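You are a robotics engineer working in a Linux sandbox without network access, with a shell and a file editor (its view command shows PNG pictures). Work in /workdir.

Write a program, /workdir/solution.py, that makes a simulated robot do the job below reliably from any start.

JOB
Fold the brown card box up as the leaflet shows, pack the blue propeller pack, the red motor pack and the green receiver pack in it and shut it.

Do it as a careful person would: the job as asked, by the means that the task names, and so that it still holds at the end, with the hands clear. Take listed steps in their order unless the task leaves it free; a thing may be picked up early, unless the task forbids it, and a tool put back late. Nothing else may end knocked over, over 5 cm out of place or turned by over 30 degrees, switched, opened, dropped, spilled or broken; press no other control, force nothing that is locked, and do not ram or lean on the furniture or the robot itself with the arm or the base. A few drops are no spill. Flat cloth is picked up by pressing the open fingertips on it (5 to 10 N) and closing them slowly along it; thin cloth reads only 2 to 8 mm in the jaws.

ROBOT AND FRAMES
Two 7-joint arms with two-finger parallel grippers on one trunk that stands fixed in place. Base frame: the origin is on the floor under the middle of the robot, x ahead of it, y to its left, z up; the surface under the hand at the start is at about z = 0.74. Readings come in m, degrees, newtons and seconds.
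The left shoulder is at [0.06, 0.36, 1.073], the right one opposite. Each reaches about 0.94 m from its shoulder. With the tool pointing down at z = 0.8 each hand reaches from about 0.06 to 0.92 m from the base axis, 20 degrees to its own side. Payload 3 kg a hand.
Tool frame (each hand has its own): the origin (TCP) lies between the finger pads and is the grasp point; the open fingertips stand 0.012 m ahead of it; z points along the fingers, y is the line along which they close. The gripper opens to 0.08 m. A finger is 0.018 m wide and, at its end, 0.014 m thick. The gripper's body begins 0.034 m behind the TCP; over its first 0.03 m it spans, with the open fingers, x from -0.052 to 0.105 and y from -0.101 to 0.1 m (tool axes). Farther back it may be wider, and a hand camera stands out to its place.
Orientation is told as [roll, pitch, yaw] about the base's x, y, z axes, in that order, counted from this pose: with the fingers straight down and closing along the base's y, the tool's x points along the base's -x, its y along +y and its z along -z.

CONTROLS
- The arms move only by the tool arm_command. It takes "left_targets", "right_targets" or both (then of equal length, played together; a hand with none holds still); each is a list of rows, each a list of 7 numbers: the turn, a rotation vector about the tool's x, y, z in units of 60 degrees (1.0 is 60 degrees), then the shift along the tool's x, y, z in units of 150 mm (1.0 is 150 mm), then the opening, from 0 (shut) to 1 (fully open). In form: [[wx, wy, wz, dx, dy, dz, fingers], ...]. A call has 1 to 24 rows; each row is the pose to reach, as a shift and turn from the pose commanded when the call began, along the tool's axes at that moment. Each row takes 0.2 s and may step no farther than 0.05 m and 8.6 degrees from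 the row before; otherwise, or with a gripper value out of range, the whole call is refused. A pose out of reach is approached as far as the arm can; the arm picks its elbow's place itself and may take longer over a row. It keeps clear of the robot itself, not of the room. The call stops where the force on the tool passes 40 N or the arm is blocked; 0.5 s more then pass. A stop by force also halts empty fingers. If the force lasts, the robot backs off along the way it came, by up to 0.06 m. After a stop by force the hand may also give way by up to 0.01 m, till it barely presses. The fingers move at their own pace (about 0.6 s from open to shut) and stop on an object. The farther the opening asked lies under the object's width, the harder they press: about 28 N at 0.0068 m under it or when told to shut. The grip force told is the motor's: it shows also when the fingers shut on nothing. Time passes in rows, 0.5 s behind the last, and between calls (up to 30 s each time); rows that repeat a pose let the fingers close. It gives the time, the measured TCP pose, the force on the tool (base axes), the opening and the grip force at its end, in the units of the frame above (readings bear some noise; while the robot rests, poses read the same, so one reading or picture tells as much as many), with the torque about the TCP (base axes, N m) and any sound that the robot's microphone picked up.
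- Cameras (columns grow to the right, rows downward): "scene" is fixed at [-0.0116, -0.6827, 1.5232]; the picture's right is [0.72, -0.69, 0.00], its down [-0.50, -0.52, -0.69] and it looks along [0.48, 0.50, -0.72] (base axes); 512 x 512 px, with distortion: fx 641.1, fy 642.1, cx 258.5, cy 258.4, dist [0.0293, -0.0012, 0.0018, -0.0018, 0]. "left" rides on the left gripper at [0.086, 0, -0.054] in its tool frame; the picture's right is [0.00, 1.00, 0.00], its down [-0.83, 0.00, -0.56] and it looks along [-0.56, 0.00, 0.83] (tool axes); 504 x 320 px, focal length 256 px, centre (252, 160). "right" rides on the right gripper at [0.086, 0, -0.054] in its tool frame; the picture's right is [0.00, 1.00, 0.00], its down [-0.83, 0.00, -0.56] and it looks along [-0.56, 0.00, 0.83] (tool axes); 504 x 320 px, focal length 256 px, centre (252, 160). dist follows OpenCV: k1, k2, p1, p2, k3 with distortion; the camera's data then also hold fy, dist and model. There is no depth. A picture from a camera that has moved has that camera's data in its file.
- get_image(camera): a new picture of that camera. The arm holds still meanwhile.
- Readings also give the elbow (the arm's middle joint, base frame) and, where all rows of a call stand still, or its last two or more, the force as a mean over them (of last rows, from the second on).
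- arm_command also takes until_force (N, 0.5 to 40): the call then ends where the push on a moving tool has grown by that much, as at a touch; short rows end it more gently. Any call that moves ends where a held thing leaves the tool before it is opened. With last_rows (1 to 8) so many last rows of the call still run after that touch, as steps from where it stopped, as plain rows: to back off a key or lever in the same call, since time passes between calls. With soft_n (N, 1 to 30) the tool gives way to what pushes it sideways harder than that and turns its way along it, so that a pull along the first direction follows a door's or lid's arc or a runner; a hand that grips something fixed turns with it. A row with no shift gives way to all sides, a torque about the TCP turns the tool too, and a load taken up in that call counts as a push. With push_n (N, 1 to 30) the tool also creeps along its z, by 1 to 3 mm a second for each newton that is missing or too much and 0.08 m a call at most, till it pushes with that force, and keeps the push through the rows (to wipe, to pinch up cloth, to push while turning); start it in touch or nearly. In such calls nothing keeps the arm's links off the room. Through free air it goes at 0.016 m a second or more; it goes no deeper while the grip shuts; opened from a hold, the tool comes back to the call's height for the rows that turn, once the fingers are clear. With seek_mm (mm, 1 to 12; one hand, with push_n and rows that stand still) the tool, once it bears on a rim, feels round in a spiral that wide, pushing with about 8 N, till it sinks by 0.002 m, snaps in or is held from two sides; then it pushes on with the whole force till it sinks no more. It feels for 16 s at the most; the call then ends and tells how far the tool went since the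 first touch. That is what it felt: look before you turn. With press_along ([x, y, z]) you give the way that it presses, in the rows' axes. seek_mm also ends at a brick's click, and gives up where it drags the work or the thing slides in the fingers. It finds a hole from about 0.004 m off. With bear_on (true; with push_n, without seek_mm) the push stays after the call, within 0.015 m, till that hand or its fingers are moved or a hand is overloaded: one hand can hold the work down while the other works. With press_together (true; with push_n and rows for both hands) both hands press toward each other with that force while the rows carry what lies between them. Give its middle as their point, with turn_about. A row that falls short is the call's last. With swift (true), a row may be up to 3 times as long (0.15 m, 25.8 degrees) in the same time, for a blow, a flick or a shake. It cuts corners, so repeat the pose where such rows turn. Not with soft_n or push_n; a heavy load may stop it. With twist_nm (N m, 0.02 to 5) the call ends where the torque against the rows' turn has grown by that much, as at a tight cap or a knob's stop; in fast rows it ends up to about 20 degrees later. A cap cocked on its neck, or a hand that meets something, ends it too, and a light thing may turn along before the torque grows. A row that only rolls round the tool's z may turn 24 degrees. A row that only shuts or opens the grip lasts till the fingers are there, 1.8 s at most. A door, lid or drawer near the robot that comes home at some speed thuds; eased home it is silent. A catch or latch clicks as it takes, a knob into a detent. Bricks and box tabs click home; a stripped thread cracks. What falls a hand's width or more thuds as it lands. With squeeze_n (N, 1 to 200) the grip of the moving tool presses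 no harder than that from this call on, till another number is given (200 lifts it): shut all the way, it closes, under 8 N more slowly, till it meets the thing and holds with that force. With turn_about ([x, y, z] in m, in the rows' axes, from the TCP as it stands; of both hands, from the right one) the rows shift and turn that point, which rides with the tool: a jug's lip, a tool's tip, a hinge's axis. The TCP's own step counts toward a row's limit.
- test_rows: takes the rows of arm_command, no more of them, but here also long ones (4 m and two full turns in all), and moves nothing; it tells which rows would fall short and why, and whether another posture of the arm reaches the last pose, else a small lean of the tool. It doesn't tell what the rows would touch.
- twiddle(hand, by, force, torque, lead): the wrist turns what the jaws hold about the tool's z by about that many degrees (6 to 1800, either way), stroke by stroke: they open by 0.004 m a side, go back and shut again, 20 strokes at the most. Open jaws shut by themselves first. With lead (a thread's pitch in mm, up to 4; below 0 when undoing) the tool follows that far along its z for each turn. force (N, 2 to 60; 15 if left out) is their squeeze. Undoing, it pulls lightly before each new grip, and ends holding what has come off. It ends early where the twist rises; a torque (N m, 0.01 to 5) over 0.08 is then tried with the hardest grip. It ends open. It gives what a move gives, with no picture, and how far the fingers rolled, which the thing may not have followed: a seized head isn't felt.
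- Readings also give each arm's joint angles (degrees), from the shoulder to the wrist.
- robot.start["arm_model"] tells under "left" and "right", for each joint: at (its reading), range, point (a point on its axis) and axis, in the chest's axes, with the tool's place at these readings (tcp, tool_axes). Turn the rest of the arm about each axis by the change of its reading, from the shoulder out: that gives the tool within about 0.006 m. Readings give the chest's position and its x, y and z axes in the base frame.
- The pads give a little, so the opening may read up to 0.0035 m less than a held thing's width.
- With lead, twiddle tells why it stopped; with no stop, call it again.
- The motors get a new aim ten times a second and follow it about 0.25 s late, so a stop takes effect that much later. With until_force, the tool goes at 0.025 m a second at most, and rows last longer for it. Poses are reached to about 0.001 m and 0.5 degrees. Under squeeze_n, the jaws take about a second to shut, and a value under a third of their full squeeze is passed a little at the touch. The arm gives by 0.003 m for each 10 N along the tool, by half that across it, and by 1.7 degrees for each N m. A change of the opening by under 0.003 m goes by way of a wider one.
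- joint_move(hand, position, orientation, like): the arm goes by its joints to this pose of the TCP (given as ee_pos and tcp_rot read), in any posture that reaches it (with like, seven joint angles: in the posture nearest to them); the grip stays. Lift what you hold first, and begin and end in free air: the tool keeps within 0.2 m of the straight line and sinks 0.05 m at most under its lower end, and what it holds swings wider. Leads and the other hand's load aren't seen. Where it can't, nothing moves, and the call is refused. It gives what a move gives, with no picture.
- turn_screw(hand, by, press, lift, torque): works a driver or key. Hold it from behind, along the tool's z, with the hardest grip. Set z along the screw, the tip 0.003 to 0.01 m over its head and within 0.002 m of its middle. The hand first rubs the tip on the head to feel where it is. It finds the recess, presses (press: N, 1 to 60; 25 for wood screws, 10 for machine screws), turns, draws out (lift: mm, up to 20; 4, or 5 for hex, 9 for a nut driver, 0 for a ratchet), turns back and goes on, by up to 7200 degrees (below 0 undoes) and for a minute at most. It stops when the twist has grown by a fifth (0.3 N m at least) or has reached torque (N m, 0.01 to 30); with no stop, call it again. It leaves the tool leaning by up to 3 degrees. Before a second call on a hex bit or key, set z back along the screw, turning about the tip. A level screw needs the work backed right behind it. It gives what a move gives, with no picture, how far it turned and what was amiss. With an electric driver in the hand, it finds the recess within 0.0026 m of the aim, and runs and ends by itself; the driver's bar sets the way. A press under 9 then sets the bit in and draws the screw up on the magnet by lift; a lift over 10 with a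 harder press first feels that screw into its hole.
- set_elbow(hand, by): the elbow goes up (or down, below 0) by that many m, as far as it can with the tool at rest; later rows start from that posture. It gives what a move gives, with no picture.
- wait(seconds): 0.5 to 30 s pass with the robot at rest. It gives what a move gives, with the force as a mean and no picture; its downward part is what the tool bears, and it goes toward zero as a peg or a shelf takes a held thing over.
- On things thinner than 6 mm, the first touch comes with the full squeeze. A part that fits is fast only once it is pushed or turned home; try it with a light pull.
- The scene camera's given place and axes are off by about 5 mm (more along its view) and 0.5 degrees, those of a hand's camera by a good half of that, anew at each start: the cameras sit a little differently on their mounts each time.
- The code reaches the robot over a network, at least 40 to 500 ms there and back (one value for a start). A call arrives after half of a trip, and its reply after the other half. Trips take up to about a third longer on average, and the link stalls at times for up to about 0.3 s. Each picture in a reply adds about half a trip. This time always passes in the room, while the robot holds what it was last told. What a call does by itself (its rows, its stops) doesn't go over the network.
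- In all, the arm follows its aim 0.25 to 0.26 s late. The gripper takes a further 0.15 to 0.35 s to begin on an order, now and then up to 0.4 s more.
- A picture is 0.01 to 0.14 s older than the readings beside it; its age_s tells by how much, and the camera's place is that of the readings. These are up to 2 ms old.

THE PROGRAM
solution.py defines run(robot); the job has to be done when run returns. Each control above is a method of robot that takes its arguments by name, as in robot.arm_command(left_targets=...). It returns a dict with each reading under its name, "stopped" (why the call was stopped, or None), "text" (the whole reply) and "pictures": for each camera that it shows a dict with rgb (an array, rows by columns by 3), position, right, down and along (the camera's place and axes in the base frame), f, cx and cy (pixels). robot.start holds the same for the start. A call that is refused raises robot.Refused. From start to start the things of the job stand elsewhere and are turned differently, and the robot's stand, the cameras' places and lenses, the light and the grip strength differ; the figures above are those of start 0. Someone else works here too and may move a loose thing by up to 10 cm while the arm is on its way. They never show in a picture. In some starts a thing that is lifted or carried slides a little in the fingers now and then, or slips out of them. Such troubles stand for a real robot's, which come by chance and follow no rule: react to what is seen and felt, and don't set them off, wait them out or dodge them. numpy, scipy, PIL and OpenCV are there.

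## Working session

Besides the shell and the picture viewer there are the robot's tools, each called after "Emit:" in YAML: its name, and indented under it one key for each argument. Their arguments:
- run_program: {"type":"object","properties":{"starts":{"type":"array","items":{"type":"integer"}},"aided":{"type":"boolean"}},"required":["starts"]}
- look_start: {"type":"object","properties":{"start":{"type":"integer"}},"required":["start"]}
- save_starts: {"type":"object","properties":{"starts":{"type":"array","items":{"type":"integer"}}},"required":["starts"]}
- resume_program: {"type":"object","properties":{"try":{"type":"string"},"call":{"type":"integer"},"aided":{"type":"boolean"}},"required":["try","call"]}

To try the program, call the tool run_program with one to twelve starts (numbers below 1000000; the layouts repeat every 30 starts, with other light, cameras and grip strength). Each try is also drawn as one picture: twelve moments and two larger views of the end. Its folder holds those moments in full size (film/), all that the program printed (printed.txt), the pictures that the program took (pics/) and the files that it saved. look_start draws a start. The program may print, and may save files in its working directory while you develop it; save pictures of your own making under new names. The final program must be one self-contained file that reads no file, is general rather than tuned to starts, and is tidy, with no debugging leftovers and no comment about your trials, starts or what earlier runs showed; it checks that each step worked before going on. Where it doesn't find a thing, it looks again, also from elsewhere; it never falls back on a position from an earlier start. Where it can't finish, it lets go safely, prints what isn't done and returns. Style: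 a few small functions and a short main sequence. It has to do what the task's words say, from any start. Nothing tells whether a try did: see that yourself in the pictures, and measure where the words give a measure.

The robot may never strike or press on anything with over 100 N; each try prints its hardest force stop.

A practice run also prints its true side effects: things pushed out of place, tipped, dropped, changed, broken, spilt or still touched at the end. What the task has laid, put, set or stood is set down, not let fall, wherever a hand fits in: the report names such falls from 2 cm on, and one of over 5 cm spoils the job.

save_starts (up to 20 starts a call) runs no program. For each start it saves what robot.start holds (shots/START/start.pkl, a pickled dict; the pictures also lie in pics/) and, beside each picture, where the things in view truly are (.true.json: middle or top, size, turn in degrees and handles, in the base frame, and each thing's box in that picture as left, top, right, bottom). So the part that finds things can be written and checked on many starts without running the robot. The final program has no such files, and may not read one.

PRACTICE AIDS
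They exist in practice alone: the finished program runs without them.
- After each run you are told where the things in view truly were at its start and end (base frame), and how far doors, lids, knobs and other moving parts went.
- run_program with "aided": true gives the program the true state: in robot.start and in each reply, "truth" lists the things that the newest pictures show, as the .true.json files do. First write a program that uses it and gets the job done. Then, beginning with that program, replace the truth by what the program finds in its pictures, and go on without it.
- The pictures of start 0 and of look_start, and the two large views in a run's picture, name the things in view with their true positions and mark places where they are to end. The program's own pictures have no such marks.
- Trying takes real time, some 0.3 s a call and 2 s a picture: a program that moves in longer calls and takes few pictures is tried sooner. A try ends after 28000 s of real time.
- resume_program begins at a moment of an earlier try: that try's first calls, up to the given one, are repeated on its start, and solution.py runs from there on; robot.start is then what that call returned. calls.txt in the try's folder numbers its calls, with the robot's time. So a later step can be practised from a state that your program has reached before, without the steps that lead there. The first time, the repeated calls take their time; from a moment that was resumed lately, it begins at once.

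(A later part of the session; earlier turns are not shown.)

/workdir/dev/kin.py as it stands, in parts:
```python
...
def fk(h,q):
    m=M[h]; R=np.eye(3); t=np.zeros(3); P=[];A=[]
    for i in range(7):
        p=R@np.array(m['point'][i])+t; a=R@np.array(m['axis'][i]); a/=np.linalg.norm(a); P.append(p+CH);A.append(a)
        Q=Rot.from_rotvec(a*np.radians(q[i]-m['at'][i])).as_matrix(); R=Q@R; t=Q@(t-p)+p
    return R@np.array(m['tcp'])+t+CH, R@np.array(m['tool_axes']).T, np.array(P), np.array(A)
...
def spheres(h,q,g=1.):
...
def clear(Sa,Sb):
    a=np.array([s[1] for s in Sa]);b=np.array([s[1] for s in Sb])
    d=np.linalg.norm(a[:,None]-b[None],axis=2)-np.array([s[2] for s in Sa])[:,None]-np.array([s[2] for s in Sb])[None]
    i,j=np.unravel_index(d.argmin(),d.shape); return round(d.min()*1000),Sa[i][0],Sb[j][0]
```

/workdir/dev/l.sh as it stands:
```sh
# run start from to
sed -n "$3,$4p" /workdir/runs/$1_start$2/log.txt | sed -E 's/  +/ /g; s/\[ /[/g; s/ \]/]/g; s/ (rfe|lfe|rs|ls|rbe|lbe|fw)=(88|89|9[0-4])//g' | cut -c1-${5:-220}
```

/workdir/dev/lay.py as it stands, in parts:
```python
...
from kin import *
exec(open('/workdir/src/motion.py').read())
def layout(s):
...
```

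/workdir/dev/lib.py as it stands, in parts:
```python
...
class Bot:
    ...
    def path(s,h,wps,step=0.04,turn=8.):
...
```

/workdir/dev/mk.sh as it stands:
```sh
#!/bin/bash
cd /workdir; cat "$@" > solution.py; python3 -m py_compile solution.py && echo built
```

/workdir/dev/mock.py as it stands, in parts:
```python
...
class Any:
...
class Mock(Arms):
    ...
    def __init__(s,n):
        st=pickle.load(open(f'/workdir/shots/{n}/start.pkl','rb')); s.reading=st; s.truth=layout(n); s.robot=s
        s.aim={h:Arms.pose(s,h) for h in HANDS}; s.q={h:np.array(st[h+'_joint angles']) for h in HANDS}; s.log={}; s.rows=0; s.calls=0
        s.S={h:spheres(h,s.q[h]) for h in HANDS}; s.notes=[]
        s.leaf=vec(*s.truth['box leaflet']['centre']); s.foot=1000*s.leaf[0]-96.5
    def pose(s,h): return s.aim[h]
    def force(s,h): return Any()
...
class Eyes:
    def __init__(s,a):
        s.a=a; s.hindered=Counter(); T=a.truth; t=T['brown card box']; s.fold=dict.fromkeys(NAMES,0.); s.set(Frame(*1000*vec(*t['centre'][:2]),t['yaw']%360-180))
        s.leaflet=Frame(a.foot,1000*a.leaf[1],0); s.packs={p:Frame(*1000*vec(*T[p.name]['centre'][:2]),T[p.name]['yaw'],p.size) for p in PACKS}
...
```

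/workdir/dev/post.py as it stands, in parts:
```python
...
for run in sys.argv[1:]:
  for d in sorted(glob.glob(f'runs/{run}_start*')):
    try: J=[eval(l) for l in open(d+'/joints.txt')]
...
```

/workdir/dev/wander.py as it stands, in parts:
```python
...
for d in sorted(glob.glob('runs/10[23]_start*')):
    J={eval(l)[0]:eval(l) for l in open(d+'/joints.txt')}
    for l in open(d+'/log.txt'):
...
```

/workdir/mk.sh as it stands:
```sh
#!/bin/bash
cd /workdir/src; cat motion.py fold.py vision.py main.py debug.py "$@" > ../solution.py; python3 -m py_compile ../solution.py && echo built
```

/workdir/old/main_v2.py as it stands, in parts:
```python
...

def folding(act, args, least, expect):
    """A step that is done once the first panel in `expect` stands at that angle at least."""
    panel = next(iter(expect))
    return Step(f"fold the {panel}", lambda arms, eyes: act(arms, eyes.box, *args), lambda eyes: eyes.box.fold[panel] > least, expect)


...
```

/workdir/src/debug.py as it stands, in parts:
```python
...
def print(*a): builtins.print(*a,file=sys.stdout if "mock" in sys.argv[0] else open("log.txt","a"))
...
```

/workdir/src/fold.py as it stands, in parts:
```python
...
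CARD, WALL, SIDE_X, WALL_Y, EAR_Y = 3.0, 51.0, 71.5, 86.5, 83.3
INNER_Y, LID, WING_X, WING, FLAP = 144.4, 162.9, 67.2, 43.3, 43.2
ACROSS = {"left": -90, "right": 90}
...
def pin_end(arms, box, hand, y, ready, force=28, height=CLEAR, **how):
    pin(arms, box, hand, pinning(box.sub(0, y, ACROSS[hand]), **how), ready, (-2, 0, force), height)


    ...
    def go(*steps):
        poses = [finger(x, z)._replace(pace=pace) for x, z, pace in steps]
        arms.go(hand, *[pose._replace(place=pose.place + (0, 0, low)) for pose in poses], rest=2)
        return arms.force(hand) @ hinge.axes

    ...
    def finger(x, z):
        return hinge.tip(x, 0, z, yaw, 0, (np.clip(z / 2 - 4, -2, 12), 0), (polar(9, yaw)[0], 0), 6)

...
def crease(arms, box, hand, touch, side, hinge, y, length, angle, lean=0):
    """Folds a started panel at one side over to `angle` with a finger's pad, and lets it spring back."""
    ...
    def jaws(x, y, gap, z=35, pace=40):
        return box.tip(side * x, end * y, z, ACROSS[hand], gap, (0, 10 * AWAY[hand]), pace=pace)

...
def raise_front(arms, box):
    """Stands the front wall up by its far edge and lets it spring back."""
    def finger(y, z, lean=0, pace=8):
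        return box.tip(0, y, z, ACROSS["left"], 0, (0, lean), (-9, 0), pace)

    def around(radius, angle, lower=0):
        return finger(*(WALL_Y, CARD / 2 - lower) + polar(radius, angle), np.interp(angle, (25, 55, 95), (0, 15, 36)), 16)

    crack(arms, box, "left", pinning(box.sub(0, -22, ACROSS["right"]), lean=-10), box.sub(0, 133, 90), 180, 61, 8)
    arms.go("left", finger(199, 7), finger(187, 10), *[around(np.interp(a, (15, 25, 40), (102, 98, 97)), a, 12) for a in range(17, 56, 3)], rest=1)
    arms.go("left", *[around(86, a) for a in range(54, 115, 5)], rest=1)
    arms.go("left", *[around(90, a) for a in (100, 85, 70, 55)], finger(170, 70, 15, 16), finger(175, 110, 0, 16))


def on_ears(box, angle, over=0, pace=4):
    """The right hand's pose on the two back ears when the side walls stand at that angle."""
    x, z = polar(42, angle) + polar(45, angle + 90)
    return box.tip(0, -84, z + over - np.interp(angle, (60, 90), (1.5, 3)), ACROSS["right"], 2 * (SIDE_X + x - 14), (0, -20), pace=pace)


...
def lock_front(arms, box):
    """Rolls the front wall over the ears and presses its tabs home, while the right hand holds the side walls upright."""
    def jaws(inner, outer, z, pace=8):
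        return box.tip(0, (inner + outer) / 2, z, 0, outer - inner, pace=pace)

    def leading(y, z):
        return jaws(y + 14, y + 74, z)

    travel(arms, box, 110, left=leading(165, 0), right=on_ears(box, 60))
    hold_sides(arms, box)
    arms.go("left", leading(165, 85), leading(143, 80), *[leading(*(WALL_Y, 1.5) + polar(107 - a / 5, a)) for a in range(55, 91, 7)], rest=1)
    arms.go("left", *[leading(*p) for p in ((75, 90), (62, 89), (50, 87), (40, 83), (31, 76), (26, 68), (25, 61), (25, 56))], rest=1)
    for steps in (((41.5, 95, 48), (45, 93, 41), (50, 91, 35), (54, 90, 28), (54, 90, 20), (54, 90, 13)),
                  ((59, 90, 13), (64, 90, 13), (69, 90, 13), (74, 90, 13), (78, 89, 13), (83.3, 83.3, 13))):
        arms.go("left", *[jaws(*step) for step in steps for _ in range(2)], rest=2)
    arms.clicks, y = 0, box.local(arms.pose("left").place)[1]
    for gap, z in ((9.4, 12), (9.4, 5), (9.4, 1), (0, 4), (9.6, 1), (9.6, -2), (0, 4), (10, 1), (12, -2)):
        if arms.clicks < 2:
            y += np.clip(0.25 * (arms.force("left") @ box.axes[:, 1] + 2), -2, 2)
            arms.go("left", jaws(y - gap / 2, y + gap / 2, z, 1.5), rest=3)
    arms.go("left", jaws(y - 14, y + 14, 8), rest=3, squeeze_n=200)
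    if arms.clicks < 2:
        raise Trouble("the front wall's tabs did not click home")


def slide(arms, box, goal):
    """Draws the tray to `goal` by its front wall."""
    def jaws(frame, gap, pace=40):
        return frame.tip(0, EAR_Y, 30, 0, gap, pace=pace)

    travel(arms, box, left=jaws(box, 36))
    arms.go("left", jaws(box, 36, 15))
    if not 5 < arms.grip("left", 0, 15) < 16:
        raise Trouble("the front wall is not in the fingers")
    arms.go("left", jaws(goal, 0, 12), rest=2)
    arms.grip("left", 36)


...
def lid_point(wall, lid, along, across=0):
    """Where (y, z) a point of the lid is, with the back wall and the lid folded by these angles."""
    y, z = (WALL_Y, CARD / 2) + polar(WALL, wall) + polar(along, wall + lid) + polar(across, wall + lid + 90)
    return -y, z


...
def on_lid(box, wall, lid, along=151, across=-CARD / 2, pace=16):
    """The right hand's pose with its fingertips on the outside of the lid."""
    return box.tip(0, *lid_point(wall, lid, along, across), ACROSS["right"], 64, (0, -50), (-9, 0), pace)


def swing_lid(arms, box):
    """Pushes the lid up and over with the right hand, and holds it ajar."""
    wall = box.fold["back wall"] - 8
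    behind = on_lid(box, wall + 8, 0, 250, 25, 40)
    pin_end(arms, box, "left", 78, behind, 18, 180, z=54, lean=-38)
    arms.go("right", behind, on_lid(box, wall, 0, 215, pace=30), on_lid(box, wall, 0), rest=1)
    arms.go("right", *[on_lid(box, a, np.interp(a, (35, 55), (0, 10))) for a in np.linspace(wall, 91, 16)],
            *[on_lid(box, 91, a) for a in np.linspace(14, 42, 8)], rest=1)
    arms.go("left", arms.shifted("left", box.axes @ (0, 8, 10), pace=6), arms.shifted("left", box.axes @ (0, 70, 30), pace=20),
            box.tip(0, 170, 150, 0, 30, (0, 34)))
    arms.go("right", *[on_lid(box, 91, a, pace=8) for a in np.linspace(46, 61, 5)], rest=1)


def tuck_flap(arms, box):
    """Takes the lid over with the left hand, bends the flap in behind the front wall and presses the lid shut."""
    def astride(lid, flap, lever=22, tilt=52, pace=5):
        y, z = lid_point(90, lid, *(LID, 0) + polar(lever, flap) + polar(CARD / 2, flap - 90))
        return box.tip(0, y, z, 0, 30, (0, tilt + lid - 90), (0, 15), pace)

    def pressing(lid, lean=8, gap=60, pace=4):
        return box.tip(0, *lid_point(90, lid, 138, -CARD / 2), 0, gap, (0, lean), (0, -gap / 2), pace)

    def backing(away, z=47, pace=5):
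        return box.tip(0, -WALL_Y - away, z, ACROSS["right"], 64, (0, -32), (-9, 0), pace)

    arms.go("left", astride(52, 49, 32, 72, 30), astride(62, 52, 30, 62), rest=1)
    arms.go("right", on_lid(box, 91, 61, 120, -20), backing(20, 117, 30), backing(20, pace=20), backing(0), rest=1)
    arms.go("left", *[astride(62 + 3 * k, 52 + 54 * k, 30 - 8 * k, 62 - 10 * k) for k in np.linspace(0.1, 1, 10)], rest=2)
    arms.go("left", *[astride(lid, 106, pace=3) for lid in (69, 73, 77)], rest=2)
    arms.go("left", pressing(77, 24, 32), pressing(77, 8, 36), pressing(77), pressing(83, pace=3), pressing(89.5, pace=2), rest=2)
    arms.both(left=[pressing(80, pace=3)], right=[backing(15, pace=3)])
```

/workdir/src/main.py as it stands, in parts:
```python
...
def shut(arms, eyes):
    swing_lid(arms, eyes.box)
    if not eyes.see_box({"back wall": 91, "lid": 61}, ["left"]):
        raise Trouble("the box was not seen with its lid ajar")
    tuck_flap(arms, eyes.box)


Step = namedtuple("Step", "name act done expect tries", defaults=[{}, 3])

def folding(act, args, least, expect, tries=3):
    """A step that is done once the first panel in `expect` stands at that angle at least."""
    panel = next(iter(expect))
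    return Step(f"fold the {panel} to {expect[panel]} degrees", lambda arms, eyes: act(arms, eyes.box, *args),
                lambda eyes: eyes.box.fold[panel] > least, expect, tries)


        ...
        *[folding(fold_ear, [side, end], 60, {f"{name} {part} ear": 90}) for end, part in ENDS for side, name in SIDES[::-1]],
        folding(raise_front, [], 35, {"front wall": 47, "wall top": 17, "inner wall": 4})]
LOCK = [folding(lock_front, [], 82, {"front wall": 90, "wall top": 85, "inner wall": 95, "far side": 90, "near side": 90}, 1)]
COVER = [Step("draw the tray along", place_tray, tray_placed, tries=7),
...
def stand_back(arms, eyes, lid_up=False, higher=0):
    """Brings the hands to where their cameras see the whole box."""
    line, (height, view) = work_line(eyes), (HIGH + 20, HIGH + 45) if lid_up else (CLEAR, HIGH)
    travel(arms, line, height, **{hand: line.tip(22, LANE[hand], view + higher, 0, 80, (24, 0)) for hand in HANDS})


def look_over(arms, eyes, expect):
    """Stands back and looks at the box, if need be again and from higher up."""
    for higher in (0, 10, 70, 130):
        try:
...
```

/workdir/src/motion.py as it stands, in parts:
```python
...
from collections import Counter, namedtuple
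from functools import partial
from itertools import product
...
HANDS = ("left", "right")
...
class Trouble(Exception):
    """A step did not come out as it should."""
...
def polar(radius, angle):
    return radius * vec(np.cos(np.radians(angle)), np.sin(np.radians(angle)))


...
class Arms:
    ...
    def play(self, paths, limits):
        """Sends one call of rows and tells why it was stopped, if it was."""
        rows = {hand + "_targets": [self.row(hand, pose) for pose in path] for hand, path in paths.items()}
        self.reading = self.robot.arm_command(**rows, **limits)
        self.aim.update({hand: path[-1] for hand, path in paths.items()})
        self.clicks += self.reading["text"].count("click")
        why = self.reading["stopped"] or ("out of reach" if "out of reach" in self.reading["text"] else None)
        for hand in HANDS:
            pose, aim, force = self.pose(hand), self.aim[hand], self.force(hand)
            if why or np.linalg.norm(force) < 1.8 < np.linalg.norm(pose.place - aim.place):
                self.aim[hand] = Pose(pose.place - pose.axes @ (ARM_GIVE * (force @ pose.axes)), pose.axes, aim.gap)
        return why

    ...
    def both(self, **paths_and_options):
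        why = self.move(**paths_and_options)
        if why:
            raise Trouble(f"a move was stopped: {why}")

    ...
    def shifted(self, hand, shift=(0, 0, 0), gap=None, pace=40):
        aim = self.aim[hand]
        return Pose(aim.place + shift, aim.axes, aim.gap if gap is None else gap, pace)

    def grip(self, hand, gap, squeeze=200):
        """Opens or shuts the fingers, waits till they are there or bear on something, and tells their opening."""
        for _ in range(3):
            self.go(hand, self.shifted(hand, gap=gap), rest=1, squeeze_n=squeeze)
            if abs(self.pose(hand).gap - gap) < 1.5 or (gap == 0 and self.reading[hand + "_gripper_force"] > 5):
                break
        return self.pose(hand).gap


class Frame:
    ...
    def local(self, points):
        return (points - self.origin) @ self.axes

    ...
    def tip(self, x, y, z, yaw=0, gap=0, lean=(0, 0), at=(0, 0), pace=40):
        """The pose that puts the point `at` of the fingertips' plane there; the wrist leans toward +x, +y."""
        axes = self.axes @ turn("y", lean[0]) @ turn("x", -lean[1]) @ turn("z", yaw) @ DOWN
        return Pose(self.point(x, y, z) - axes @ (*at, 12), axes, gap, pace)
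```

```bash
cd /workdir; cp -r src old/src_103; python3 - <<'E'
import re
def sub(f,a,b):
    s=open(f).read(); assert s.count(a)==1,(f,a,s.count(a)); open(f,'w').write(s.replace(a,b))
m='src/motion.py'; f='src/fold.py'; M='src/main.py'
sub(m,'''        why = self.reading["stopped"] or ("out of reach" if "out of reach" in self.reading["text"] else None)
''','''        short = max(np.linalg.norm(self.pose(hand).place - self.aim[hand].place) for hand in paths) > 15
        why = self.reading["stopped"] or ("out of reach" if short and "out of reach" in self.reading["text"] else None)
''')
sub(m,'''    def grip(self, hand, gap''','''    def unwind(self, hand):
        """Brings an arm whose elbow has wandered to one side back to its first posture, with the hand where it is."""
        if abs(self.reading[hand + "_joint angles"][2]) > 45:
            with suppress(self.robot.Refused):
                self.reading = self.robot.joint_move(hand=hand, position=self.reading[hand + "_ee_pos"], orientation=self.reading[hand + "_tcp_rot"],
                                                     like=self.robot.start[hand + "_joint angles"])
                self.aim[hand] = self.pose(hand)

    def grip(self, hand, gap''')
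sub(m,'from functools import partial','from contextlib import suppress\nfrom functools import partial')
sub(M,'''for hand in HANDS})


def look_over''','''for hand in HANDS})
    for hand in HANDS:
        arms.unwind(hand)


def look_over''')
sub(f,'box.sub(0, -22, ACROSS["right"])','box.sub(0, -26, ACROSS["right"])')
s=open(f).read()
a=s.index('    for steps in (((41.5, 95, 48)'); b=s.index('def slide(')
s=s[:a]+'''    closing = ((41.5, 95, 48), (45, 93, 41), (50, 91, 35), (54, 90, 28), (54, 90, 22), (54, 90, 17))
    arms.go("left", *[jaws(*step) for step in closing for _ in range(2)], rest=2)
    arms.both(left=[jaws(inner, outer, 17) for inner, outer in ((59, 90), (64, 90), (69, 90), (74, 90), (78, 89), (83.3, 83.3)) for _ in range(2)],
              right=[on_ears(box, 90.5, eased) for eased in (0, 0, 0, 1, 2, 3)], rest=2)
    y = box.local(arms.pose("left").place)[1]
    for gap, z, eased in ((9.4, 12, 3), (9.4, 5, 4), (0, 4, 6), (9.4, 1, 6), (0, 4, 14), (9.6, 1, 14), (9.6, -2, 14), (0, 1, 14), (11, -1, 14)):
        if arms.clicks < 2:
            y += np.clip(0.25 * (arms.force("left") @ box.axes[:, 1] + 2), -2, 2)
            arms.both(left=[jaws(y - gap / 2, y + gap / 2, z, 1.5)], right=[on_ears(box, 90.5, eased)], rest=3)
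    arms.go("left", jaws(y - 14, y + 14, 8), rest=3, squeeze_n=200)
    if arms.clicks < 2:
        raise Trouble("the front wall's tabs did not click home")


'''+s[b:]
a=s.index('def swing_lid(')
s=s[:a]+'''def swing_lid(arms, box):
    """Pushes the lid up and over with the right hand, and holds it ajar."""
    def pushing(swing, *place):
        lid = max(box.fold["lid"], np.interp(swing, (35, 65), (0, 10)), swing - 91)
        return on_lid(box, swing - lid, lid, *place)

    swing = box.fold["back wall"] + box.fold["lid"] - 8
    behind = pushing(swing + 8, 250, 25, 40)
    pin_end(arms, box, "left", 78, behind, 18, 180, z=54, lean=-38)
    arms.go("right", behind, pushing(swing, 215, -CARD / 2, 30), pushing(swing), rest=1)
    arms.go("right", *map(pushing, np.linspace(swing, 133, 24)), rest=1)
    arms.go("left", arms.shifted("left", box.axes @ (0, 8, 10), pace=6), arms.shifted("left", box.axes @ (0, 70, 30), pace=20),
            box.tip(0, 170, 150, 0, 34, (0, 34)))
    arms.go("right", *[pushing(swing)._replace(pace=8) for swing in np.linspace(137, 152, 5)], rest=1)


def tuck_flap(arms, box):
    """Takes the lid over with the left hand, bends the flap in behind the front wall and presses the lid shut."""
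    def astride(lid, flap, inner=(-25, -CARD / 2), pace=5):
        """One fingertip's edge is on the flap; the other is at `inner`, told along and into the lid from the flap's crease."""
        outer = polar(22, flap) + polar(CARD / 2, flap - 90)
        gap, tilt = np.linalg.norm(outer - inner), np.degrees(np.arctan2(*(outer - inner)[::-1]))
        return box.tip(0, *lid_point(90, lid, *outer + (LID, 0)), 0, gap, (0, tilt + lid - 90), (0, gap / 2), pace)

    def pressing(lid, lean=8, gap=60, pace=4):
        return box.tip(0, *lid_point(90, lid, 138, -CARD / 2), 0, gap, (0, lean), (0, -gap / 2), pace)

    def backing(away, z=47, pace=5):
        return box.tip(0, -WALL_Y - away, z, ACROSS["right"], 64, (0, -32), (-9, 0), pace)

    arms.go("left", astride(52, 49, (7, -17.5), 30), astride(62, 52, (-1, -13.5)), rest=1)
    arms.go("right", on_lid(box, 91, 61, 120, -20), backing(20, 117, 30), backing(20, pace=20), backing(0), rest=1)
    arms.go("left", *[astride(62, 52, inner) for inner in ((-3, -17), (-5, -20.5), (-8, -23), (-25, -10))], astride(62, 52), rest=1)
    arms.go("left", *[astride(62 + 3 * k, 52 + 54 * k) for k in np.linspace(0.1, 1, 10)], rest=2)
    arms.go("left", *[astride(lid, 106, pace=3) for lid in (69, 73, 77)], rest=2)
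    arms.go("left", pressing(77, 24, 34), pressing(77, 8, 38), pressing(77), pressing(83, pace=3), pressing(89.5, pace=2), rest=2)
    arms.both(left=[pressing(80, pace=3)], right=[backing(15, pace=3)])
'''
open(f,'w').write(s)
sub(M,'''LOCK = [folding(lock_front, [], 82, {"front wall": 90, "wall top": 85, "inner wall": 95, "far side": 90, "near side": 90}, 1)]''',
'''LOCK = [Step("lock the front wall", lambda arms, eyes: lock_front(arms, eyes.box), lambda eyes: eyes.arms.clicks > 1 and eyes.box.fold["front wall"] > 82,
             {"front wall": 90, "wall top": 85, "inner wall": 95, "far side": 90, "near side": 90}, 2)]''')
sub(M,'def folding(act, args, least, expect, tries=3):','def folding(act, args, least, expect):')
sub(M,'> least, expect, tries)','> least, expect)')
E
./mk.sh; sed -n 18,56p dev/mock.py; grep -n "raise_front:345\|raise_front:34[0-9]" runs/103_start16/log.txt | cut -c1-250; grep -n "stopped" runs/103_start16/log.txt | cut -c1-300
```

```text
built
def holds_it(*a): return True
KIN='-k' in sys.argv
class Mock(Arms):
    clicks=property(lambda s:2,lambda s,v:None)
    def __init__(s,n):
        st=pickle.load(open(f'/workdir/shots/{n}/start.pkl','rb')); s.reading=st; s.truth=layout(n); s.robot=s
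        s.aim={h:Arms.pose(s,h) for h in HANDS}; s.q={h:np.array(st[h+'_joint angles']) for h in HANDS}; s.log={}; s.rows=0; s.calls=0
        s.S={h:spheres(h,s.q[h]) for h in HANDS}; s.notes=[]
        s.leaf=vec(*s.truth['box leaflet']['centre']); s.foot=1000*s.leaf[0]-96.5
    def pose(s,h): return s.aim[h]
    def force(s,h): return Any()
    def grip(s,h,g,q=200): s.go(h,s.shifted(h,gap=g),rest=1); return 5.5
    def move(s,rest=0,**kw):
        fr=sys._getframe(1); names=[]
        while fr:
            if fr.f_code.co_filename=='sol' and fr.f_code.co_name not in('go','both','work','<lambda>','move'): names.append(fr.f_code.co_name)
            fr=fr.f_back
        tag='/'.join(names[::-1][:2])
        P=s.between({h:p for h,p in kw.items() if h in HANDS}); n=max(map(len,P.values())); s.rows+=n+rest; s.calls+=(n+rest+23)//24
        last={h:s.aim[h] for h in P}
        for i in range(n*KIN):
            cur={h:p[min(i,len(p)-1)] for h,p in P.items()}
            if i<n-1 and all(np.linalg.norm(cur[h].place-last[h].place)<35 and np.abs(cur[h].axes-last[h].axes).max()<0.2 for h in P): continue
            last=cur; m=s.log.setdefault(tag,{})
            def note(k,v,w=''):
                if v<m.get(k,(1e9,))[0]: m[k]=(round(v),w)
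            for h,p in cur.items():
                s.q[h],e=ik(h,p.place/1000,p.axes,s.q[h],it=25); s.S[h]=spheres(h,s.q[h],p.gap/80)
                lo,hi=np.array(M[h]['range']).T; mg=np.minimum(s.q[h]-lo,hi-s.q[h]); mg[3]=min(mg[3],(s.q[h][3]-25)/2)
                note('joint',mg.min() if e<0.002 else -1000*e,f'{h[0]}{mg.argmin()+1}{p.place.round()}')
                C=np.array([x[1] for x in s.S[h]]); r=np.array([x[2] for x in s.S[h]])
                d=np.maximum((s.foot/1000-C[:,0])*0.866+(C[:,2]-0.74)*0.5,np.maximum(np.abs(C[:,1]-s.leaf[1])-0.21,C[:,2]-1.005))-r
                note('leaf',1000*d.min(),h[0]+s.S[h][d.argmin()][0])
                d=np.maximum(np.maximum(s.leaf[0]-0.04-C[:,0],C[:,1]-s.leaf[1]-0.31),np.abs(C[:,2]-1.24)-0.05)-r; note('shelf',1000*d.min(),h[0]+s.S[h][d.argmin()][0])
                pz=min((p.place+p.axes@v)[2]-740 for v in((105,20,-38),(105,-20,-38),(30,101,-34),(-30,101,-34),(30,-101,-34),(-30,-101,-34))); note('table',pz,h[0])
            c=clear(s.S['left'],s.S['right']); note('arms',c[0],c[1]+'-'+c[2])
        s.aim.update({h:p[-1] for h,p in P.items()})
class Eyes:
    def __init__(s,a):
178:[195] raise_front:344 L[  0.  153.9  64. ] g0.0/28 F[-1  2  0] rF[ 0 -3 30] b[ 0 -1  0]-0 fs=64 FW=22 wt=46 iw=11 ns=64 
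179:[196] raise_front:345 L[ 1.1 67.1 78.6] g0.0/28 F[0 0 1] rF[0 2 2] b[ 0 -3  0]-0 fs=64 ffe=99 FW=86 wt=40 iw=8 ns=64 nfe=99 ['left hand out of reach, approached as far as the arm can: row 13 (row 13: the arm would meet the other arm; short by 0.0
180:[197] raise_front:345 L[-1.3 59.2 75.1] g0.0/28 F[1 0 2] R[  1.  -24.5   4. ] g80.0/0 F[ -1 -13  33] b[ 0 -2  0]-0 fs=64 ffe=110 FW=94 wt=39 iw=8 ns=65 nfe=110 
181:[198] raise_front:346 L[ -0.7 184.9 110. ] g0.0/28 F[0 1 0] rF[ -1 -10  32] b[ 0 -1  0]-0 fs=64 FW=48 wt=22 iw=2 ns=65 
26:[31] set_down:904 L[123.  334.4   8.9] g32.1/37 F[-1  0  0] b[ 0 -1  0]-0  ["stopped in row 9 (left hand): the force on the tool changed by as much as was asked; the commanded pose now lies on the row's line, as far along as the tool got"]
151:[168] lift_edge:269 L[  0.6 203.6   0.6] g6.2/0 F[0 0 0] rF[ 0 -1  3] b[0 0 0]-0 fs=64 ns=64 ['stopped in row 3 (left hand): the force on the tool passed its limit at 40 N (the readings are from after the stop); the commanded pose is now the measured one']
156:[173] lift_edge:271 L[  0.4 202.5   5.2] g0.1/0 F[1 3 0] rF[0 0 4] b[1 0 0]-0 fs=64 wt=1 iw=1 ns=64 ['stopped in row 4 (right hand): the force on the tool passed its limit at 43 N (the readings are from after the stop); the commanded pose is now the measured one']
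157:[174] lift_edge:271 L[  0.2 198.4  11.4] g0.1/0 F[1 2 0] R[ -0.8 -24.    4.9] g80.0/0 F[2 0 2] b[1 0 0]-0 fs=64 wt=1 iw=1 ns=64 ['stopped in row 5 (right hand): the force on the tool passed its limit at 45 N (the readings are from after the stop); the commanded pose is now the measured one']
158:[175] lift_edge:271 L[ -0.3 196.8  10.9] g0.1/0 F[0 0 0] R[ -0.9 -24.3   4.8] g79.9/0 F[ 0 -1  6] b[0 0 0]-0 fs=64 wt=1 iw=1 ns=64 ['stopped in row 5 (right hand): the force on the tool passed its limit at 42 N (the readings are from after the stop); the commanded pose is now the measured one']
159:While trying to fold the front wall to 47 degrees: a move was stopped: stopped in row 5 (right hand): the force on the tool passed its limit at 42 N (the readings are from after the stop); the commanded pose is now the measured one
179:[196] raise_front:345 L[ 1.1 67.1 78.6] g0.0/28 F[0 0 1] rF[0 2 2] b[ 0 -3  0]-0 fs=64 ffe=99 FW=86 wt=40 iw=8 ns=64 nfe=99 ['left hand out of reach, approached as far as the arm can: row 13 (row 13: the arm would meet the other arm; short by 0.008 m and 0.0 degrees)', 'the left forearm leant on
```

```bash
cd /workdir; sed -n 179p runs/103_start16/log.txt | cut -c250-700; bash dev/l.sh 103 16 141 158 175; grep -l "leant on" runs/10[0-3]_*/log.txt | wc -l; grep -o "^\[[0-9]*\] [a-z_]*:[0-9]*\|the [a-z ]* leant on [a-z' ]*[^']*" runs/10[0-3]_*/log.txt | grep -B1 leant | sed 's/runs.//; s/.log.txt//' | grep -v "^--" | paste - - | cut -c1-200
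```

```text
m and 0.0 degrees)', 'the left forearm leant on something, up to 33 N', 'stopped in row 14 (right hand): the force on the tool passed its limit at 40 N (the readings are from after the stop) (forearm on the other arm); the commanded ']
SEE[158] box True 0.95 [365.2 -91.3 -1.6] err [-0. 0. 0.] fbe92/90 G[228 354] R[217 268] B[161 303]
[159] travel:200 L[-1.2 208.7 90.4] g0.0/27 F[-1 0 0] R[2. -20.7 88.4] g80.0/0 F[0 1 0] b[0 0 0]-0 fs=64 ns=65 
[160] pin:212 R[-1.3 -23.6 4.6] g79.7/0 F[-1 1 19] b[0 0 0]-0 fs=64 ns=65 
[161] pin:216 R[-1.3 -23.6 4.4] g79.7/0 F[-3 -1 33] b[0 0 0]-0 fs=64 ns=64 
[162] pin:216 R[-1.3 -23.6 4.4] g79.7/0 F[1 -3 30] b[0 0 0]-0 fs=64 ns=64 
[163] lift_edge:264 L[0.4 209.1 2.6] g0.0/28 F[0 0 0] rF[1 -3 30] b[0 0 0]-0 fs=64 ns=64 
[164] lift_edge:269 L[0.2 209.1 1.8] g0.0/28 F[0 0 0] rF[1 -3 30] b[0 0 0]-0 fs=64 ns=64 
[165] lift_edge:269 L[0.6 207. 0.6] g0.0/27 F[0 0 0] rF[1 -3 30] b[0 0 0]-0 fs=64 ns=64 
[166] lift_edge:269 L[1. 206.2 0.8] g0.0/28 F[0 0 0] rF[1 -3 30] b[0 0 0]-0 fs=64 ns=64 
[167] lift_edge:269 L[0.7 204.8 0.7] g0.0/28 F[-1 0 2] rF[1 -3 31] b[0 0 0]-0 fs=64 ns=64 
[168] lift_edge:269 L[0.6 203.6 0.6] g6.2/0 F[0 0 0] rF[0 -1 3] b[0 0 0]-0 fs=64 ns=64 ['stopped in row 3 (left hand): the force on the tool passed its limit at 40 N (the read
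[169] lift_edge:269 L[0.2 203.5 0.6] g0.1/0 F[0 0 1] R[-1.1 -23.6 4.3] g79.9/0 F[-6 -9 37] b[0 0 0]-0 fs=64 ns=64 
[170] lift_edge:269 L[-0.3 202.5 0.6] g0.1/0 F[1 3 0] rF[-6 -9 37] b[0 0 0]-0 fs=64 ns=64 
[171] lift_edge:269 L[-0.3 202.4 0.6] g0.1/0 F[-1 6 1] rF[-4 -9 37] b[0 0 0]-0 fs=64 ns=64 
[172] lift_edge:269 L[-0.3 202.4 0.6] g0.1/0 F[0 10 2] rF[-4 -9 37] b[0 0 0]-0 fs=64 ns=64 
[173] lift_edge:271 L[0.4 202.5 5.2] g0.1/0 F[1 3 0] rF[0 0 4] b[1 0 0]-0 fs=64 wt=1 iw=1 ns=64 ['stopped in row 4 (right hand): the force on the tool passed its limit at 43 N
[174] lift_edge:271 L[0.2 198.4 11.4] g0.1/0 F[1 2 0] R[-0.8 -24. 4.9] g80.0/0 F[2 0 2] b[1 0 0]-0 fs=64 wt=1 iw=1 ns=64 ['stopped in row 5 (right hand): the force on the tool
[175] lift_edge:271 L[-0.3 196.8 10.9] g0.1/0 F[0 0 0] R[-0.9 -24.3 4.8] g79.9/0 F[0 -1 6] b[0 0 0]-0 fs=64 wt=1 iw=1 ns=64 ['stopped in row 5 (right hand): the force on the t
4
100_start13:[172] lift_edge:247	100_start13:the right forearm leant on something, up to 8 N
100_start13:[173] lift_edge:247	100_start13:the right forearm leant on something, up to 13 N
100_start13:[174] lift_edge:247	100_start13:the right forearm leant on something, up to 14 N
100_start13:[175] lift_edge:247	100_start13:the right forearm leant on something, up to 17 N
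100_start13:[176] lift_edge:247	100_start13:the right forearm leant on something, up to 21 N
100_start13:[177] let_go:985	100_start13:the right forearm leant on something, up to 19 N
100_start13:[178] let_go:985	100_start13:the left wrist leant on something, up to 19 N
100_start13:[179] travel:182	100_start13:the left wrist leant on something, up to 20 N
102_start15:[319] travel:194	102_start15:the left wrist leant on something, up to 59 N
102_start15:[320] travel:194	102_start15:the left wrist leant on something, up to 42 N
102_start15:[321] travel:194	102_start15:the left wrist leant on something, up to 46 N
102_start15:[322] travel:194	102_start15:the left wrist leant on something, up to 42 N
102_start15:[323] let_go:1030	102_start15:the left wrist leant on something, up to 13 N
102_start15:[324] let_go:1030	102_start15:the left wrist leant on something, up to 13 N
102_start15:[325] run:1095	102_start15:the left wrist leant on something, up to 13 N
103_start12:[166] raise_front:345	103_start12:the left forearm leant on something, up to 4 N
103_start16:[196] raise_front:345	103_start16:the left forearm leant on something, up to 33 N
```

```bash
cd /workdir; cat > dev/clr.py <<'E'
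# smallest arm-arm clearances in logged runs, per function
import re,glob,sys
sys.path.insert(0,'dev')
from kin import *
best={}
for run in sys.argv[1:]:
  for d in sorted(glob.glob(f'runs/{run}_start*')):
    N={int(m[1]):m[2] for l in open(d+'/log.txt') if (m:=re.match(r'\[(\d+)\] (\w+:\d+)',l))}
    last=None
    for l in open(d+'/joints.txt'):
        n,L,R,meet,leant=eval(l)
        if n not in N or (N[n].startswith('lift_edge') and N[n]==last): continue
        last=N[n]
        c=clear(spheres('left',L),spheres('right',R)); best.setdefault(N[n],[]).append((c[0],c[1]+'-'+c[2],d[5:].replace('start',''),n,'MEET'*meet+'LEANT'*leant))
for k,v in sorted(best.items(),key=lambda kv:min(kv[1]))[:12]:
    v.sort(); print(k,'median',v[len(v)//2][0],*[' '.join(map(str,x))+';' for x in v[:4]])
E
time python3 dev/clr.py 103; python3 - <<'E'
import sys
sys.path.insert(0,'/workdir/dev')
from kin import *
for d,n in(('103_start16',196),('103_start1',187),('103_start16',168),('103_start16',173)):
    J={eval(l)[0]:eval(l) for l in open(f'/workdir/runs/{d}/joints.txt')}[n]
    for h,q in zip(('left','right'),J[1:3]):
        x,R,P,A=fk(h,q); print(d,n,h,np.round(q),'tcp',(x*1000).round(),'elbow',(P[3]*1000).round(),'wrist',(P[5]*1000).round())
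E
```

```text
pin:216 median 66 -4 l7-l5 103_14 187 ; -4 l7-l5 103_14 188 ; -3 l7-l5 103_14 186 ; 11 l7-l5 103_8 195 ;
pin:212 median 72 -2 l7-l5 103_14 185 ; 13 l7-l5 103_8 194 ; 14 l7-l5 103_8 175 ; 20 l7-l5 103_11 39 ;
lift_edge:264 median 44 0 l5-l5 103_2 126 ; 9 l6-l5 103_10 185 ; 14 l7-l6 103_13 217 ; 17 l6-l5 103_13 70 ;
lift_edge:269 median 44 0 l5-l5 103_2 127 ; 9 l6-l5 103_10 186 ; 14 l7-l6 103_13 218 ; 17 l6-l5 103_23 27 ;
raise_front:344 median 11 0 l5-l5 103_2 137 ; 1 l5-l5 103_10 151 ; 1 l5-l5 103_12 165 ; 2 l5-l5 103_23 132 ;
raise_front:345 median 17 4 l6-l5 103_16 196 MEETLEANT; 5 l6-l5 103_12 166 LEANT; 9 l6-l5 103_16 197 ; 12 l6-l5 103_10 152 ;
lift_edge:271 median 50 7 l5-l5 103_23 130 ; 10 l5-l5 103_16 193 ; 10 l5-l5 103_2 135 ; 12 l5-l5 103_15 202 ;
crack:281 median 51 11 l5-l5 103_2 136 ; 23 l6-l5 103_10 198 ; 25 l5-l5 103_10 150 ; 25 l5-l6 103_23 131 ;
travel:200 median 84 11 l6-l6 103_10 181 ; 17 l7-l5 103_11 18 ; 20 l7-l6 103_12 190 ; 21 l6-l5 103_15 93 ;
tuck_flap:482 median 23 15 finger-hand 103_14 315 ; 22 hand-plug 103_10 365 ; 23 hand-plug 103_8 320 ; 98 finger-finger 103_8 351 ;
raise_back:445 median 67 15 l6-hand 103_10 269 ; 67 l6-hand 103_14 250 ; 111 plug-finger 103_8 255 ;
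let_go:1049 median 85 15 plug-l6 103_1 188 ; 15 plug-l6 103_1 189 ; 20 l6-l6 103_16 176 ; 20 l6-l6 103_16 177 ;
103_start16 196 left [-20.  41.  65. 150.  30. -13. -91.] tcp [369. -16. 828.] elbow [ 306.  370. 1288.] wrist [284. 108. 996.]
103_start16 196 right [  52.   22.   -4.  148.   78.    8. -118.] tcp [ 366. -118.  756.] elbow [ 186. -209. 1333.] wrist [ 288. -110.  967.]
103_start1 187 left [ -6.  42.  51. 137.   1.  -6. -62.] tcp [418. -82. 828.] elbow [ 315.  324. 1274.] wrist [346.  75. 972.]
103_start1 187 right [  29.   22.    4.  149.   67.    7. -121.] tcp [ 412. -185.  756.] elbow [ 227. -259. 1335.] wrist [ 337. -173.  968.]
103_start16 168 left [ 59.  23. -13. 151.  29.   8. -73.] tcp [372. 112. 753.] elbow [ 178.  199. 1332.] wrist [288. 133. 960.]
103_start16 168 right [  50.   22.   -2.  149.   78.    7. -118.] tcp [ 363. -117.  756.] elbow [ 188. -211. 1334.] wrist [ 285. -109.  968.]
103_start16 173 left [ 58.  22. -13. 152.  29.   9. -74.] tcp [371. 111. 757.] elbow [ 177.  205. 1335.] wrist [287. 134. 965.]
103_start16 173 right [  50.   22.   -2.  149.   78.    7. -117.] tcp [ 364. -117.  757.] elbow [ 189. -212. 1334.] wrist [ 286. -110.  968.]
real	0m7.314s
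user	0m6.802s
sys	0m0.072s
```

```bash
cd /workdir; python3 - <<'E'
def sub(f,a,b):
    s=open(f).read(); assert s.count(a)==1,(f,a,s.count(a)); open(f,'w').write(s.replace(a,b))
f='src/fold.py'; M='src/main.py'
sub(f,'''    arms.go("left", *[around(86, a) for a in range(54, 115, 5)], rest=1)
    arms.go("left", *[around(90, a) for a in (100, 85, 70, 55)], finger(170, 70, 15, 16), finger(175, 110, 0, 16))''',
'''    arms.go("left", *[around(86, a) for a in range(54, 100, 5)], rest=1)
    arms.go("left", *[around(88, a) for a in (85, 70, 55)], finger(160, 60, 15, 16), finger(184, 60, 10, 16), finger(190, 110, 0, 16))''')
sub(f,'left=leading(165, 0)','left=leading(190, 0)')
sub(f,'''leading(165, 85), leading(143, 80), *[leading(*(WALL_Y, 1.5) + polar(107 - a / 5, a)) for a in range(55, 91, 7)], rest=1)''',
'''leading(190, 52)._replace(pace=20), *[leading(*(WALL_Y, 1.5) + polar(max(89, 105 - a / 4), a)) for a in range(34, 91, 7)], rest=1)''')
sub(M,'folding(raise_front, [], 35, {"front wall": 47,','folding(raise_front, [], 21, {"front wall": 33,')
sub('dev/mock.py','    def force(s,h): return Any()\n','    def force(s,h): return Any()\n    def unwind(s,h): pass\n')
sub('dev/mock.py',"class Eyes:\n    def __init__(s,a):\n","class Eyes:\n    def __init__(s,a):\n        s.arms=a\n")
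E
./mk.sh; python3 dev/mock.py 3 12 2>&1 | tail -8 | cut -c1-250; python3 dev/mock.py -k 12 2>&1 | grep -i "tuck\|swing\|lock\|raise_front" | cut -c1-250
```

```text
built
3 2298 r0/0 room60 ->[ 50. 280.]-90 room18 square[ 464. -171.] slide[ 464. -100.] g0/180 room70  r0/0 room18  b0/0 room102 
12 2405 g0/0 room44 ->[-10. 280.]-90 room33 r0/0 room107 ->[-50. 360.]-90 room19 square[ 364. -151.] shove61 slide[364.  15.] g0/0 room33  r0/90 room35  b0/0 room22 
lock_front                     arms 17@12:l6-l6 BAD[12]1
shut/tuck_flap                 arms 8@12:finger-hand BAD[12]1
```

Emit:
run_program:
  starts: [0,17,18,20,21,22,24,25,26,28,29,12]
  aided: true

```text
start 0: the program ran to its end; ended at 837 s after 359 calls; force stops 0; side effects: none; picture: runs/104_start0/film.png
truly, at the start (base frame, m): brown card box middle [0.48, -0.162, 0.741], turned -178.0 degrees; blue propeller pack middle [0.34, 0.184, 0.749], turned -122.0 degrees; brown card box inside top [0.48, -0.164, 0.743], turned -178.0 degrees; red motor pack middle [0.422, 0.145, 0.75], turned 77.0 degrees; green receiver pack middle [0.606, 0.153, 0.748], turned 20.0 degrees; box leaflet middle [0.699, -0.17, 0.873], turned -90.0 degrees; brown card box left side middle [0.577, -0.159, 0.741], turned to -0.0 degrees (shut 90.0, open 0.0); brown card box left back ear middle [0.581, -0.27, 0.741], turned to 0.0 degrees (shut 90.0, open 0.0); brown card box back wall middle [0.484, -0.274, 0.741], turned to -0.0 degrees (shut 90.0, open 0.0); brown card box left front ear middle [0.573, -0.046, 0.741], turned to -0.0 degrees (shut 90.0, open 0.0); brown card box inner wall middle [0.473, 0.007, 0.741], turned to 0.0 degrees (shut 90.0, open 0.0); brown card box front wall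 middle [0.476, -0.05, 0.741], turned to -0.0 degrees (shut 90.0, open 0.0); brown card box right side middle [0.383, -0.166, 0.741], turned to -0.0 degrees (shut 90.0, open 0.0); brown card box wall top middle [0.475, -0.021, 0.741], turned to -0.0 degrees (shut 90.0, open 0.0); brown card box right back ear middle [0.387, -0.277, 0.741], turned to 0.0 degrees (shut 90.0, open 0.0); brown card box left lid wing middle [0.575, -0.382, 0.741], turned to 0.0 degrees (shut 90.0, open 0.0)
truly, at the end (base frame, m): brown card box middle [0.418, -0.072, 0.741], turned 177.0 degrees; brown card box wall top middle [0.422, 0.011, 0.792], turned to 94.7 degrees (shut 90.0, open 0.0); brown card box lid flap middle [0.421, 0.003, 0.772], turned to 87.4 degrees (shut 90.0, open 0.0); brown card box front wall middle [0.422, 0.015, 0.767], turned to 89.5 degrees (shut 90.0, open 0.0); brown card box inner wall middle [0.422, 0.007, 0.767], turned to 84.5 degrees (shut 90.0, open 0.0); brown card box lid middle [0.418, -0.079, 0.793], turned to 92.3 degrees (shut 90.0, open 0.0); brown card box left lid wing middle [0.485, -0.079, 0.773], turned to 89.3 degrees (shut 90.0, open 0.0); brown card box left side middle [0.489, -0.076, 0.767], turned to 90.7 degrees (shut 90.0, open 0.0); brown card box back wall middle [0.414, -0.16, 0.767], turned to 87.5 degrees (shut 90.0, open 0.0); brown card box right lid wing middle [0.35, -0.073, 0.773], turned to 88.1 degrees (shut 90.0, open 0.0); brown card box right side middle [0.347, -0.069, 0.767], turned to 90.4 degrees (shut 90.0, open 0.0); box leaflet middle [0.699, -0.17, 0.873], turned -90.0 degrees
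truly, parts that move: brown card box left side turns from 90 (shut) to 0 (open) degrees: -0 at the start, -0 to 126.9 on the way, 90.7 at the end; brown card box left back ear turns from 90 (shut) to 0 (open) degrees: 0 at the start, 0 to 166.7 on the way, 89.5 at the end; brown card box back wall turns from 90 (shut) to 0 (open) degrees: -0 at the start, -0.5 to 90.5 on the way, 87.5 at the end; brown card box left front ear turns from 90 (shut) to 0 (open) degrees: -0 at the start, -0 to 166.6 on the way, 89.6 at the end; brown card box inner wall turns from 90 (shut) to 0 (open) degrees: 0 at the start, 0 to 95.1 on the way, 84.5 at the end; brown card box front wall turns from 90 (shut) to 0 (open) degrees: -0 at the start, -0.4 to 90.3 on the way, 89.5 at the end; brown card box right side turns from 90 (shut) to 0 (open) degrees: -0 at the start, -0 to 124.4 on the way, 90.4 at the end; brown card box wall top turns from 90 (shut) to 0 (open) degrees: -0 at the start, -0.2 to 97.6 on the way, 94.7 at the end

start 17: the program ran to its end; ended at 800 s after 321 calls; force stops 0; side effects: none; picture: runs/104_start17/film.png
truly, at the start (base frame, m): brown card box middle [0.516, -0.153, 0.741], turned -176.0 degrees; blue propeller pack middle [0.43, 0.125, 0.749], turned -120.0 degrees; brown card box inside top [0.516, -0.154, 0.743], turned -176.0 degrees; red motor pack middle [0.622, 0.129, 0.75], turned 34.0 degrees; green receiver pack middle [0.541, 0.142, 0.748], turned -22.0 degrees; brown card box right side middle [0.419, -0.16, 0.741], turned to -0.0 degrees (shut 90.0, open 0.0); brown card box front wall middle [0.508, -0.041, 0.741], turned to -0.0 degrees (shut 90.0, open 0.0); brown card box back wall middle [0.524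, -0.265, 0.741], turned to -0.0 degrees (shut 90.0, open 0.0); brown card box left side middle [0.613, -0.146, 0.741], turned to -0.0 degrees (shut 90.0, open 0.0); brown card box inner wall middle [0.504, 0.017, 0.741], turned to 0.0 degrees (shut 90.0, open 0.0); brown card box right front ear middle [0.411, -0.047, 0.741], turned to -0.0 degrees (shut 90.0, open 0.0); brown card box right back ear middle [0.427, -0.271, 0.741], turned to 0.0 degrees (shut 90.0, open 0.0); brown card box wall top middle [0.506, -0.012, 0.741], turned to -0.0 degrees (shut 90.0, open 0.0); box leaflet middle [0.749, -0.17, 0.873], turned -90.0 degrees; brown card box left front ear middle [0.605, -0.034, 0.741], turned to -0.0 degrees (shut 90.0, open 0.0); brown card box left back ear middle [0.621, -0.257, 0.741], turned to 0.0 degrees (shut 90.0, open 0.0)
truly, at the end (base frame, m): brown card box middle [0.472, -0.066, 0.741], turned 178.0 degrees; brown card box wall top middle [0.475, 0.018, 0.792], turned to 92.2 degrees (shut 90.0, open 0.0); brown card box lid flap middle [0.475, 0.009, 0.774], turned to 87.7 degrees (shut 90.0, open 0.0); brown card box front wall middle [0.475, 0.021, 0.767], turned to 89.5 degrees (shut 90.0, open 0.0); brown card box inner wall middle [0.475, 0.014, 0.767], turned to 87.0 degrees (shut 90.0, open 0.0); brown card box lid middle [0.472, -0.073, 0.793], turned to 91.9 degrees (shut 90.0, open 0.0); brown card box left lid wing middle [0.539, -0.071, 0.774], turned to 89.9 degrees (shut 90.0, open 0.0); brown card box left side middle [0.544, -0.068, 0.767], turned to 90.6 degrees (shut 90.0, open 0.0); brown card box back wall middle [0.47, -0.153, 0.767], turned to 87.5 degrees (shut 90.0, open 0.0); brown card box right lid wing middle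 [0.405, -0.067, 0.774], turned to 89.2 degrees (shut 90.0, open 0.0); brown card box right side middle [0.401, -0.064, 0.767], turned to 89.9 degrees (shut 90.0, open 0.0); box leaflet middle [0.749, -0.17, 0.873], turned -90.0 degrees; label carton middle [0.783, -0.225, 1.249], turned -94.0 degrees
truly, parts that move: brown card box right side turns from 90 (shut) to 0 (open) degrees: -0 at the start, -0 to 127 on the way, 89.9 at the end; brown card box front wall turns from 90 (shut) to 0 (open) degrees: -0 at the start, -0.3 to 90.5 on the way, 89.5 at the end; brown card box back wall turns from 90 (shut) to 0 (open) degrees: -0 at the start, -0.4 to 90.5 on the way, 87.5 at the end; brown card box left side turns from 90 (shut) to 0 (open) degrees: -0 at the start, -0 to 124.5 on the way, 90.6 at the end; brown card box inner wall turns from 90 (shut) to 0 (open) degrees: 0 at the start, 0 to 107.9 on the way, 87 at the end; brown card box right front ear turns from 90 (shut) to 0 (open) degrees: -0 at the start, -0 to 166.4 on the way, 89.6 at the end; brown card box right back ear turns from 90 (shut) to 0 (open) degrees: 0 at the start, 0 to 166.7 on the way, 89.4 at the end; brown card box wall top turns from 90 (shut) to 0 (open) degrees: -0 at the start, -0.2 to 97.6 on the way, 92.2 at the end

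start 18: the program ran to its end; ended at 461 s after 190 calls; force stops 3, the hardest at 52 N; side effects: none; picture: runs/104_start18/film.png
truly, at the start (base frame, m): brown card box middle [0.354, -0.115, 0.741], turned -173.0 degrees; blue propeller pack middle [0.585, 0.131, 0.749], turned -56.0 degrees; brown card box inside top [0.354, -0.117, 0.743], turned -173.0 degrees; red motor pack middle [0.324, 0.141, 0.75], turned -162.0 degrees; green receiver pack middle [0.423, 0.177, 0.748], turned 54.0 degrees; box leaflet middle [0.649, -0.17, 0.873], turned -90.0 degrees; brown card box left side middle [0.45, -0.103, 0.741], turned to -0.0 degrees (shut 90.0, open 0.0); brown card box left front ear middle [0.436, 0.008, 0.741], turned to -0.0 degrees (shut 90.0, open 0.0); brown card box left back ear middle [0.464, -0.214, 0.741], turned to 0.0 degrees (shut 90.0, open 0.0); brown card box front wall middle [0.34, -0.004, 0.741], turned to -0.0 degrees (shut 90.0, open 0.0); brown card box back wall middle [0.368, -0.227, 0.741], turned to -0.0 degrees (shut 90.0, open 0.0); brown card box wall top middle [0.336, 0.025, 0.741], turned to -0.0 degrees (shut 90.0, open 0.0); brown card box inner wall middle [0.332, 0.053, 0.741], turned to 0.0 degrees (shut 90.0, open 0.0); brown card box left lid wing middle [0.468, -0.325, 0.741], turned to 0.0 degrees (shut 90.0, open 0.0); brown card box right front ear middle [0.243, -0.016, 0.741], turned to -0.0 degrees (shut 90.0, open 0.0); brown card box lid middle [0.382, -0.333, 0.741], turned to 0.0 degrees (shut 90.0, open 0.0)
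truly, at the end (base frame, m): brown card box middle [0.367, -0.061, 0.741], turned 178.0 degrees; blue propeller pack middle [0.585, 0.131, 0.749], turned -56.0 degrees; brown card box inside top [0.367, -0.062, 0.743], turned 178.0 degrees; red motor pack middle [0.524, 0.19, 0.75], turned 90.0 degrees; green receiver pack middle [0.423, 0.177, 0.748], turned 54.0 degrees; brown card box inner wall middle [0.37, 0.043, 0.794], turned to 64.8 degrees (shut 90.0, open 0.0); brown card box wall top middle [0.371, 0.065, 0.779], turned to 44.7 degrees (shut 90.0, open 0.0); brown card box left front ear middle [0.426, 0.02, 0.777], turned to 91.0 degrees (shut 90.0, open 0.0); brown card box front wall middle [0.37, 0.045, 0.758], turned to 41.1 degrees (shut 90.0, open 0.0); brown card box right front ear middle [0.313, 0.024, 0.777], turned to 91.4 degrees (shut 90.0, open 0.0); brown card box left back ear middle [0.421, -0.146, 0.777], turned to 90.2 degrees (shut 90.0, open 0.0); brown card box lid middle [0.36, -0.28, 0.742], turned to -0.1 degrees (shut 90.0, open 0.0); brown card box left lid wing middle [0.446, -0.286, 0.742], turned to 0.3 degrees (shut 90.0, open 0.0); brown card box back wall middle [0.363, -0.173, 0.742], turned to 0.1 degrees (shut 90.0, open 0.0); brown card box right back ear middle [0.307, -0.142, 0.777], turned to 90.5 degrees (shut 90.0, open 0.0); brown card box left side middle [0.449, -0.063, 0.765], turned to 64.1 degrees (shut 90.0, open 0.0)
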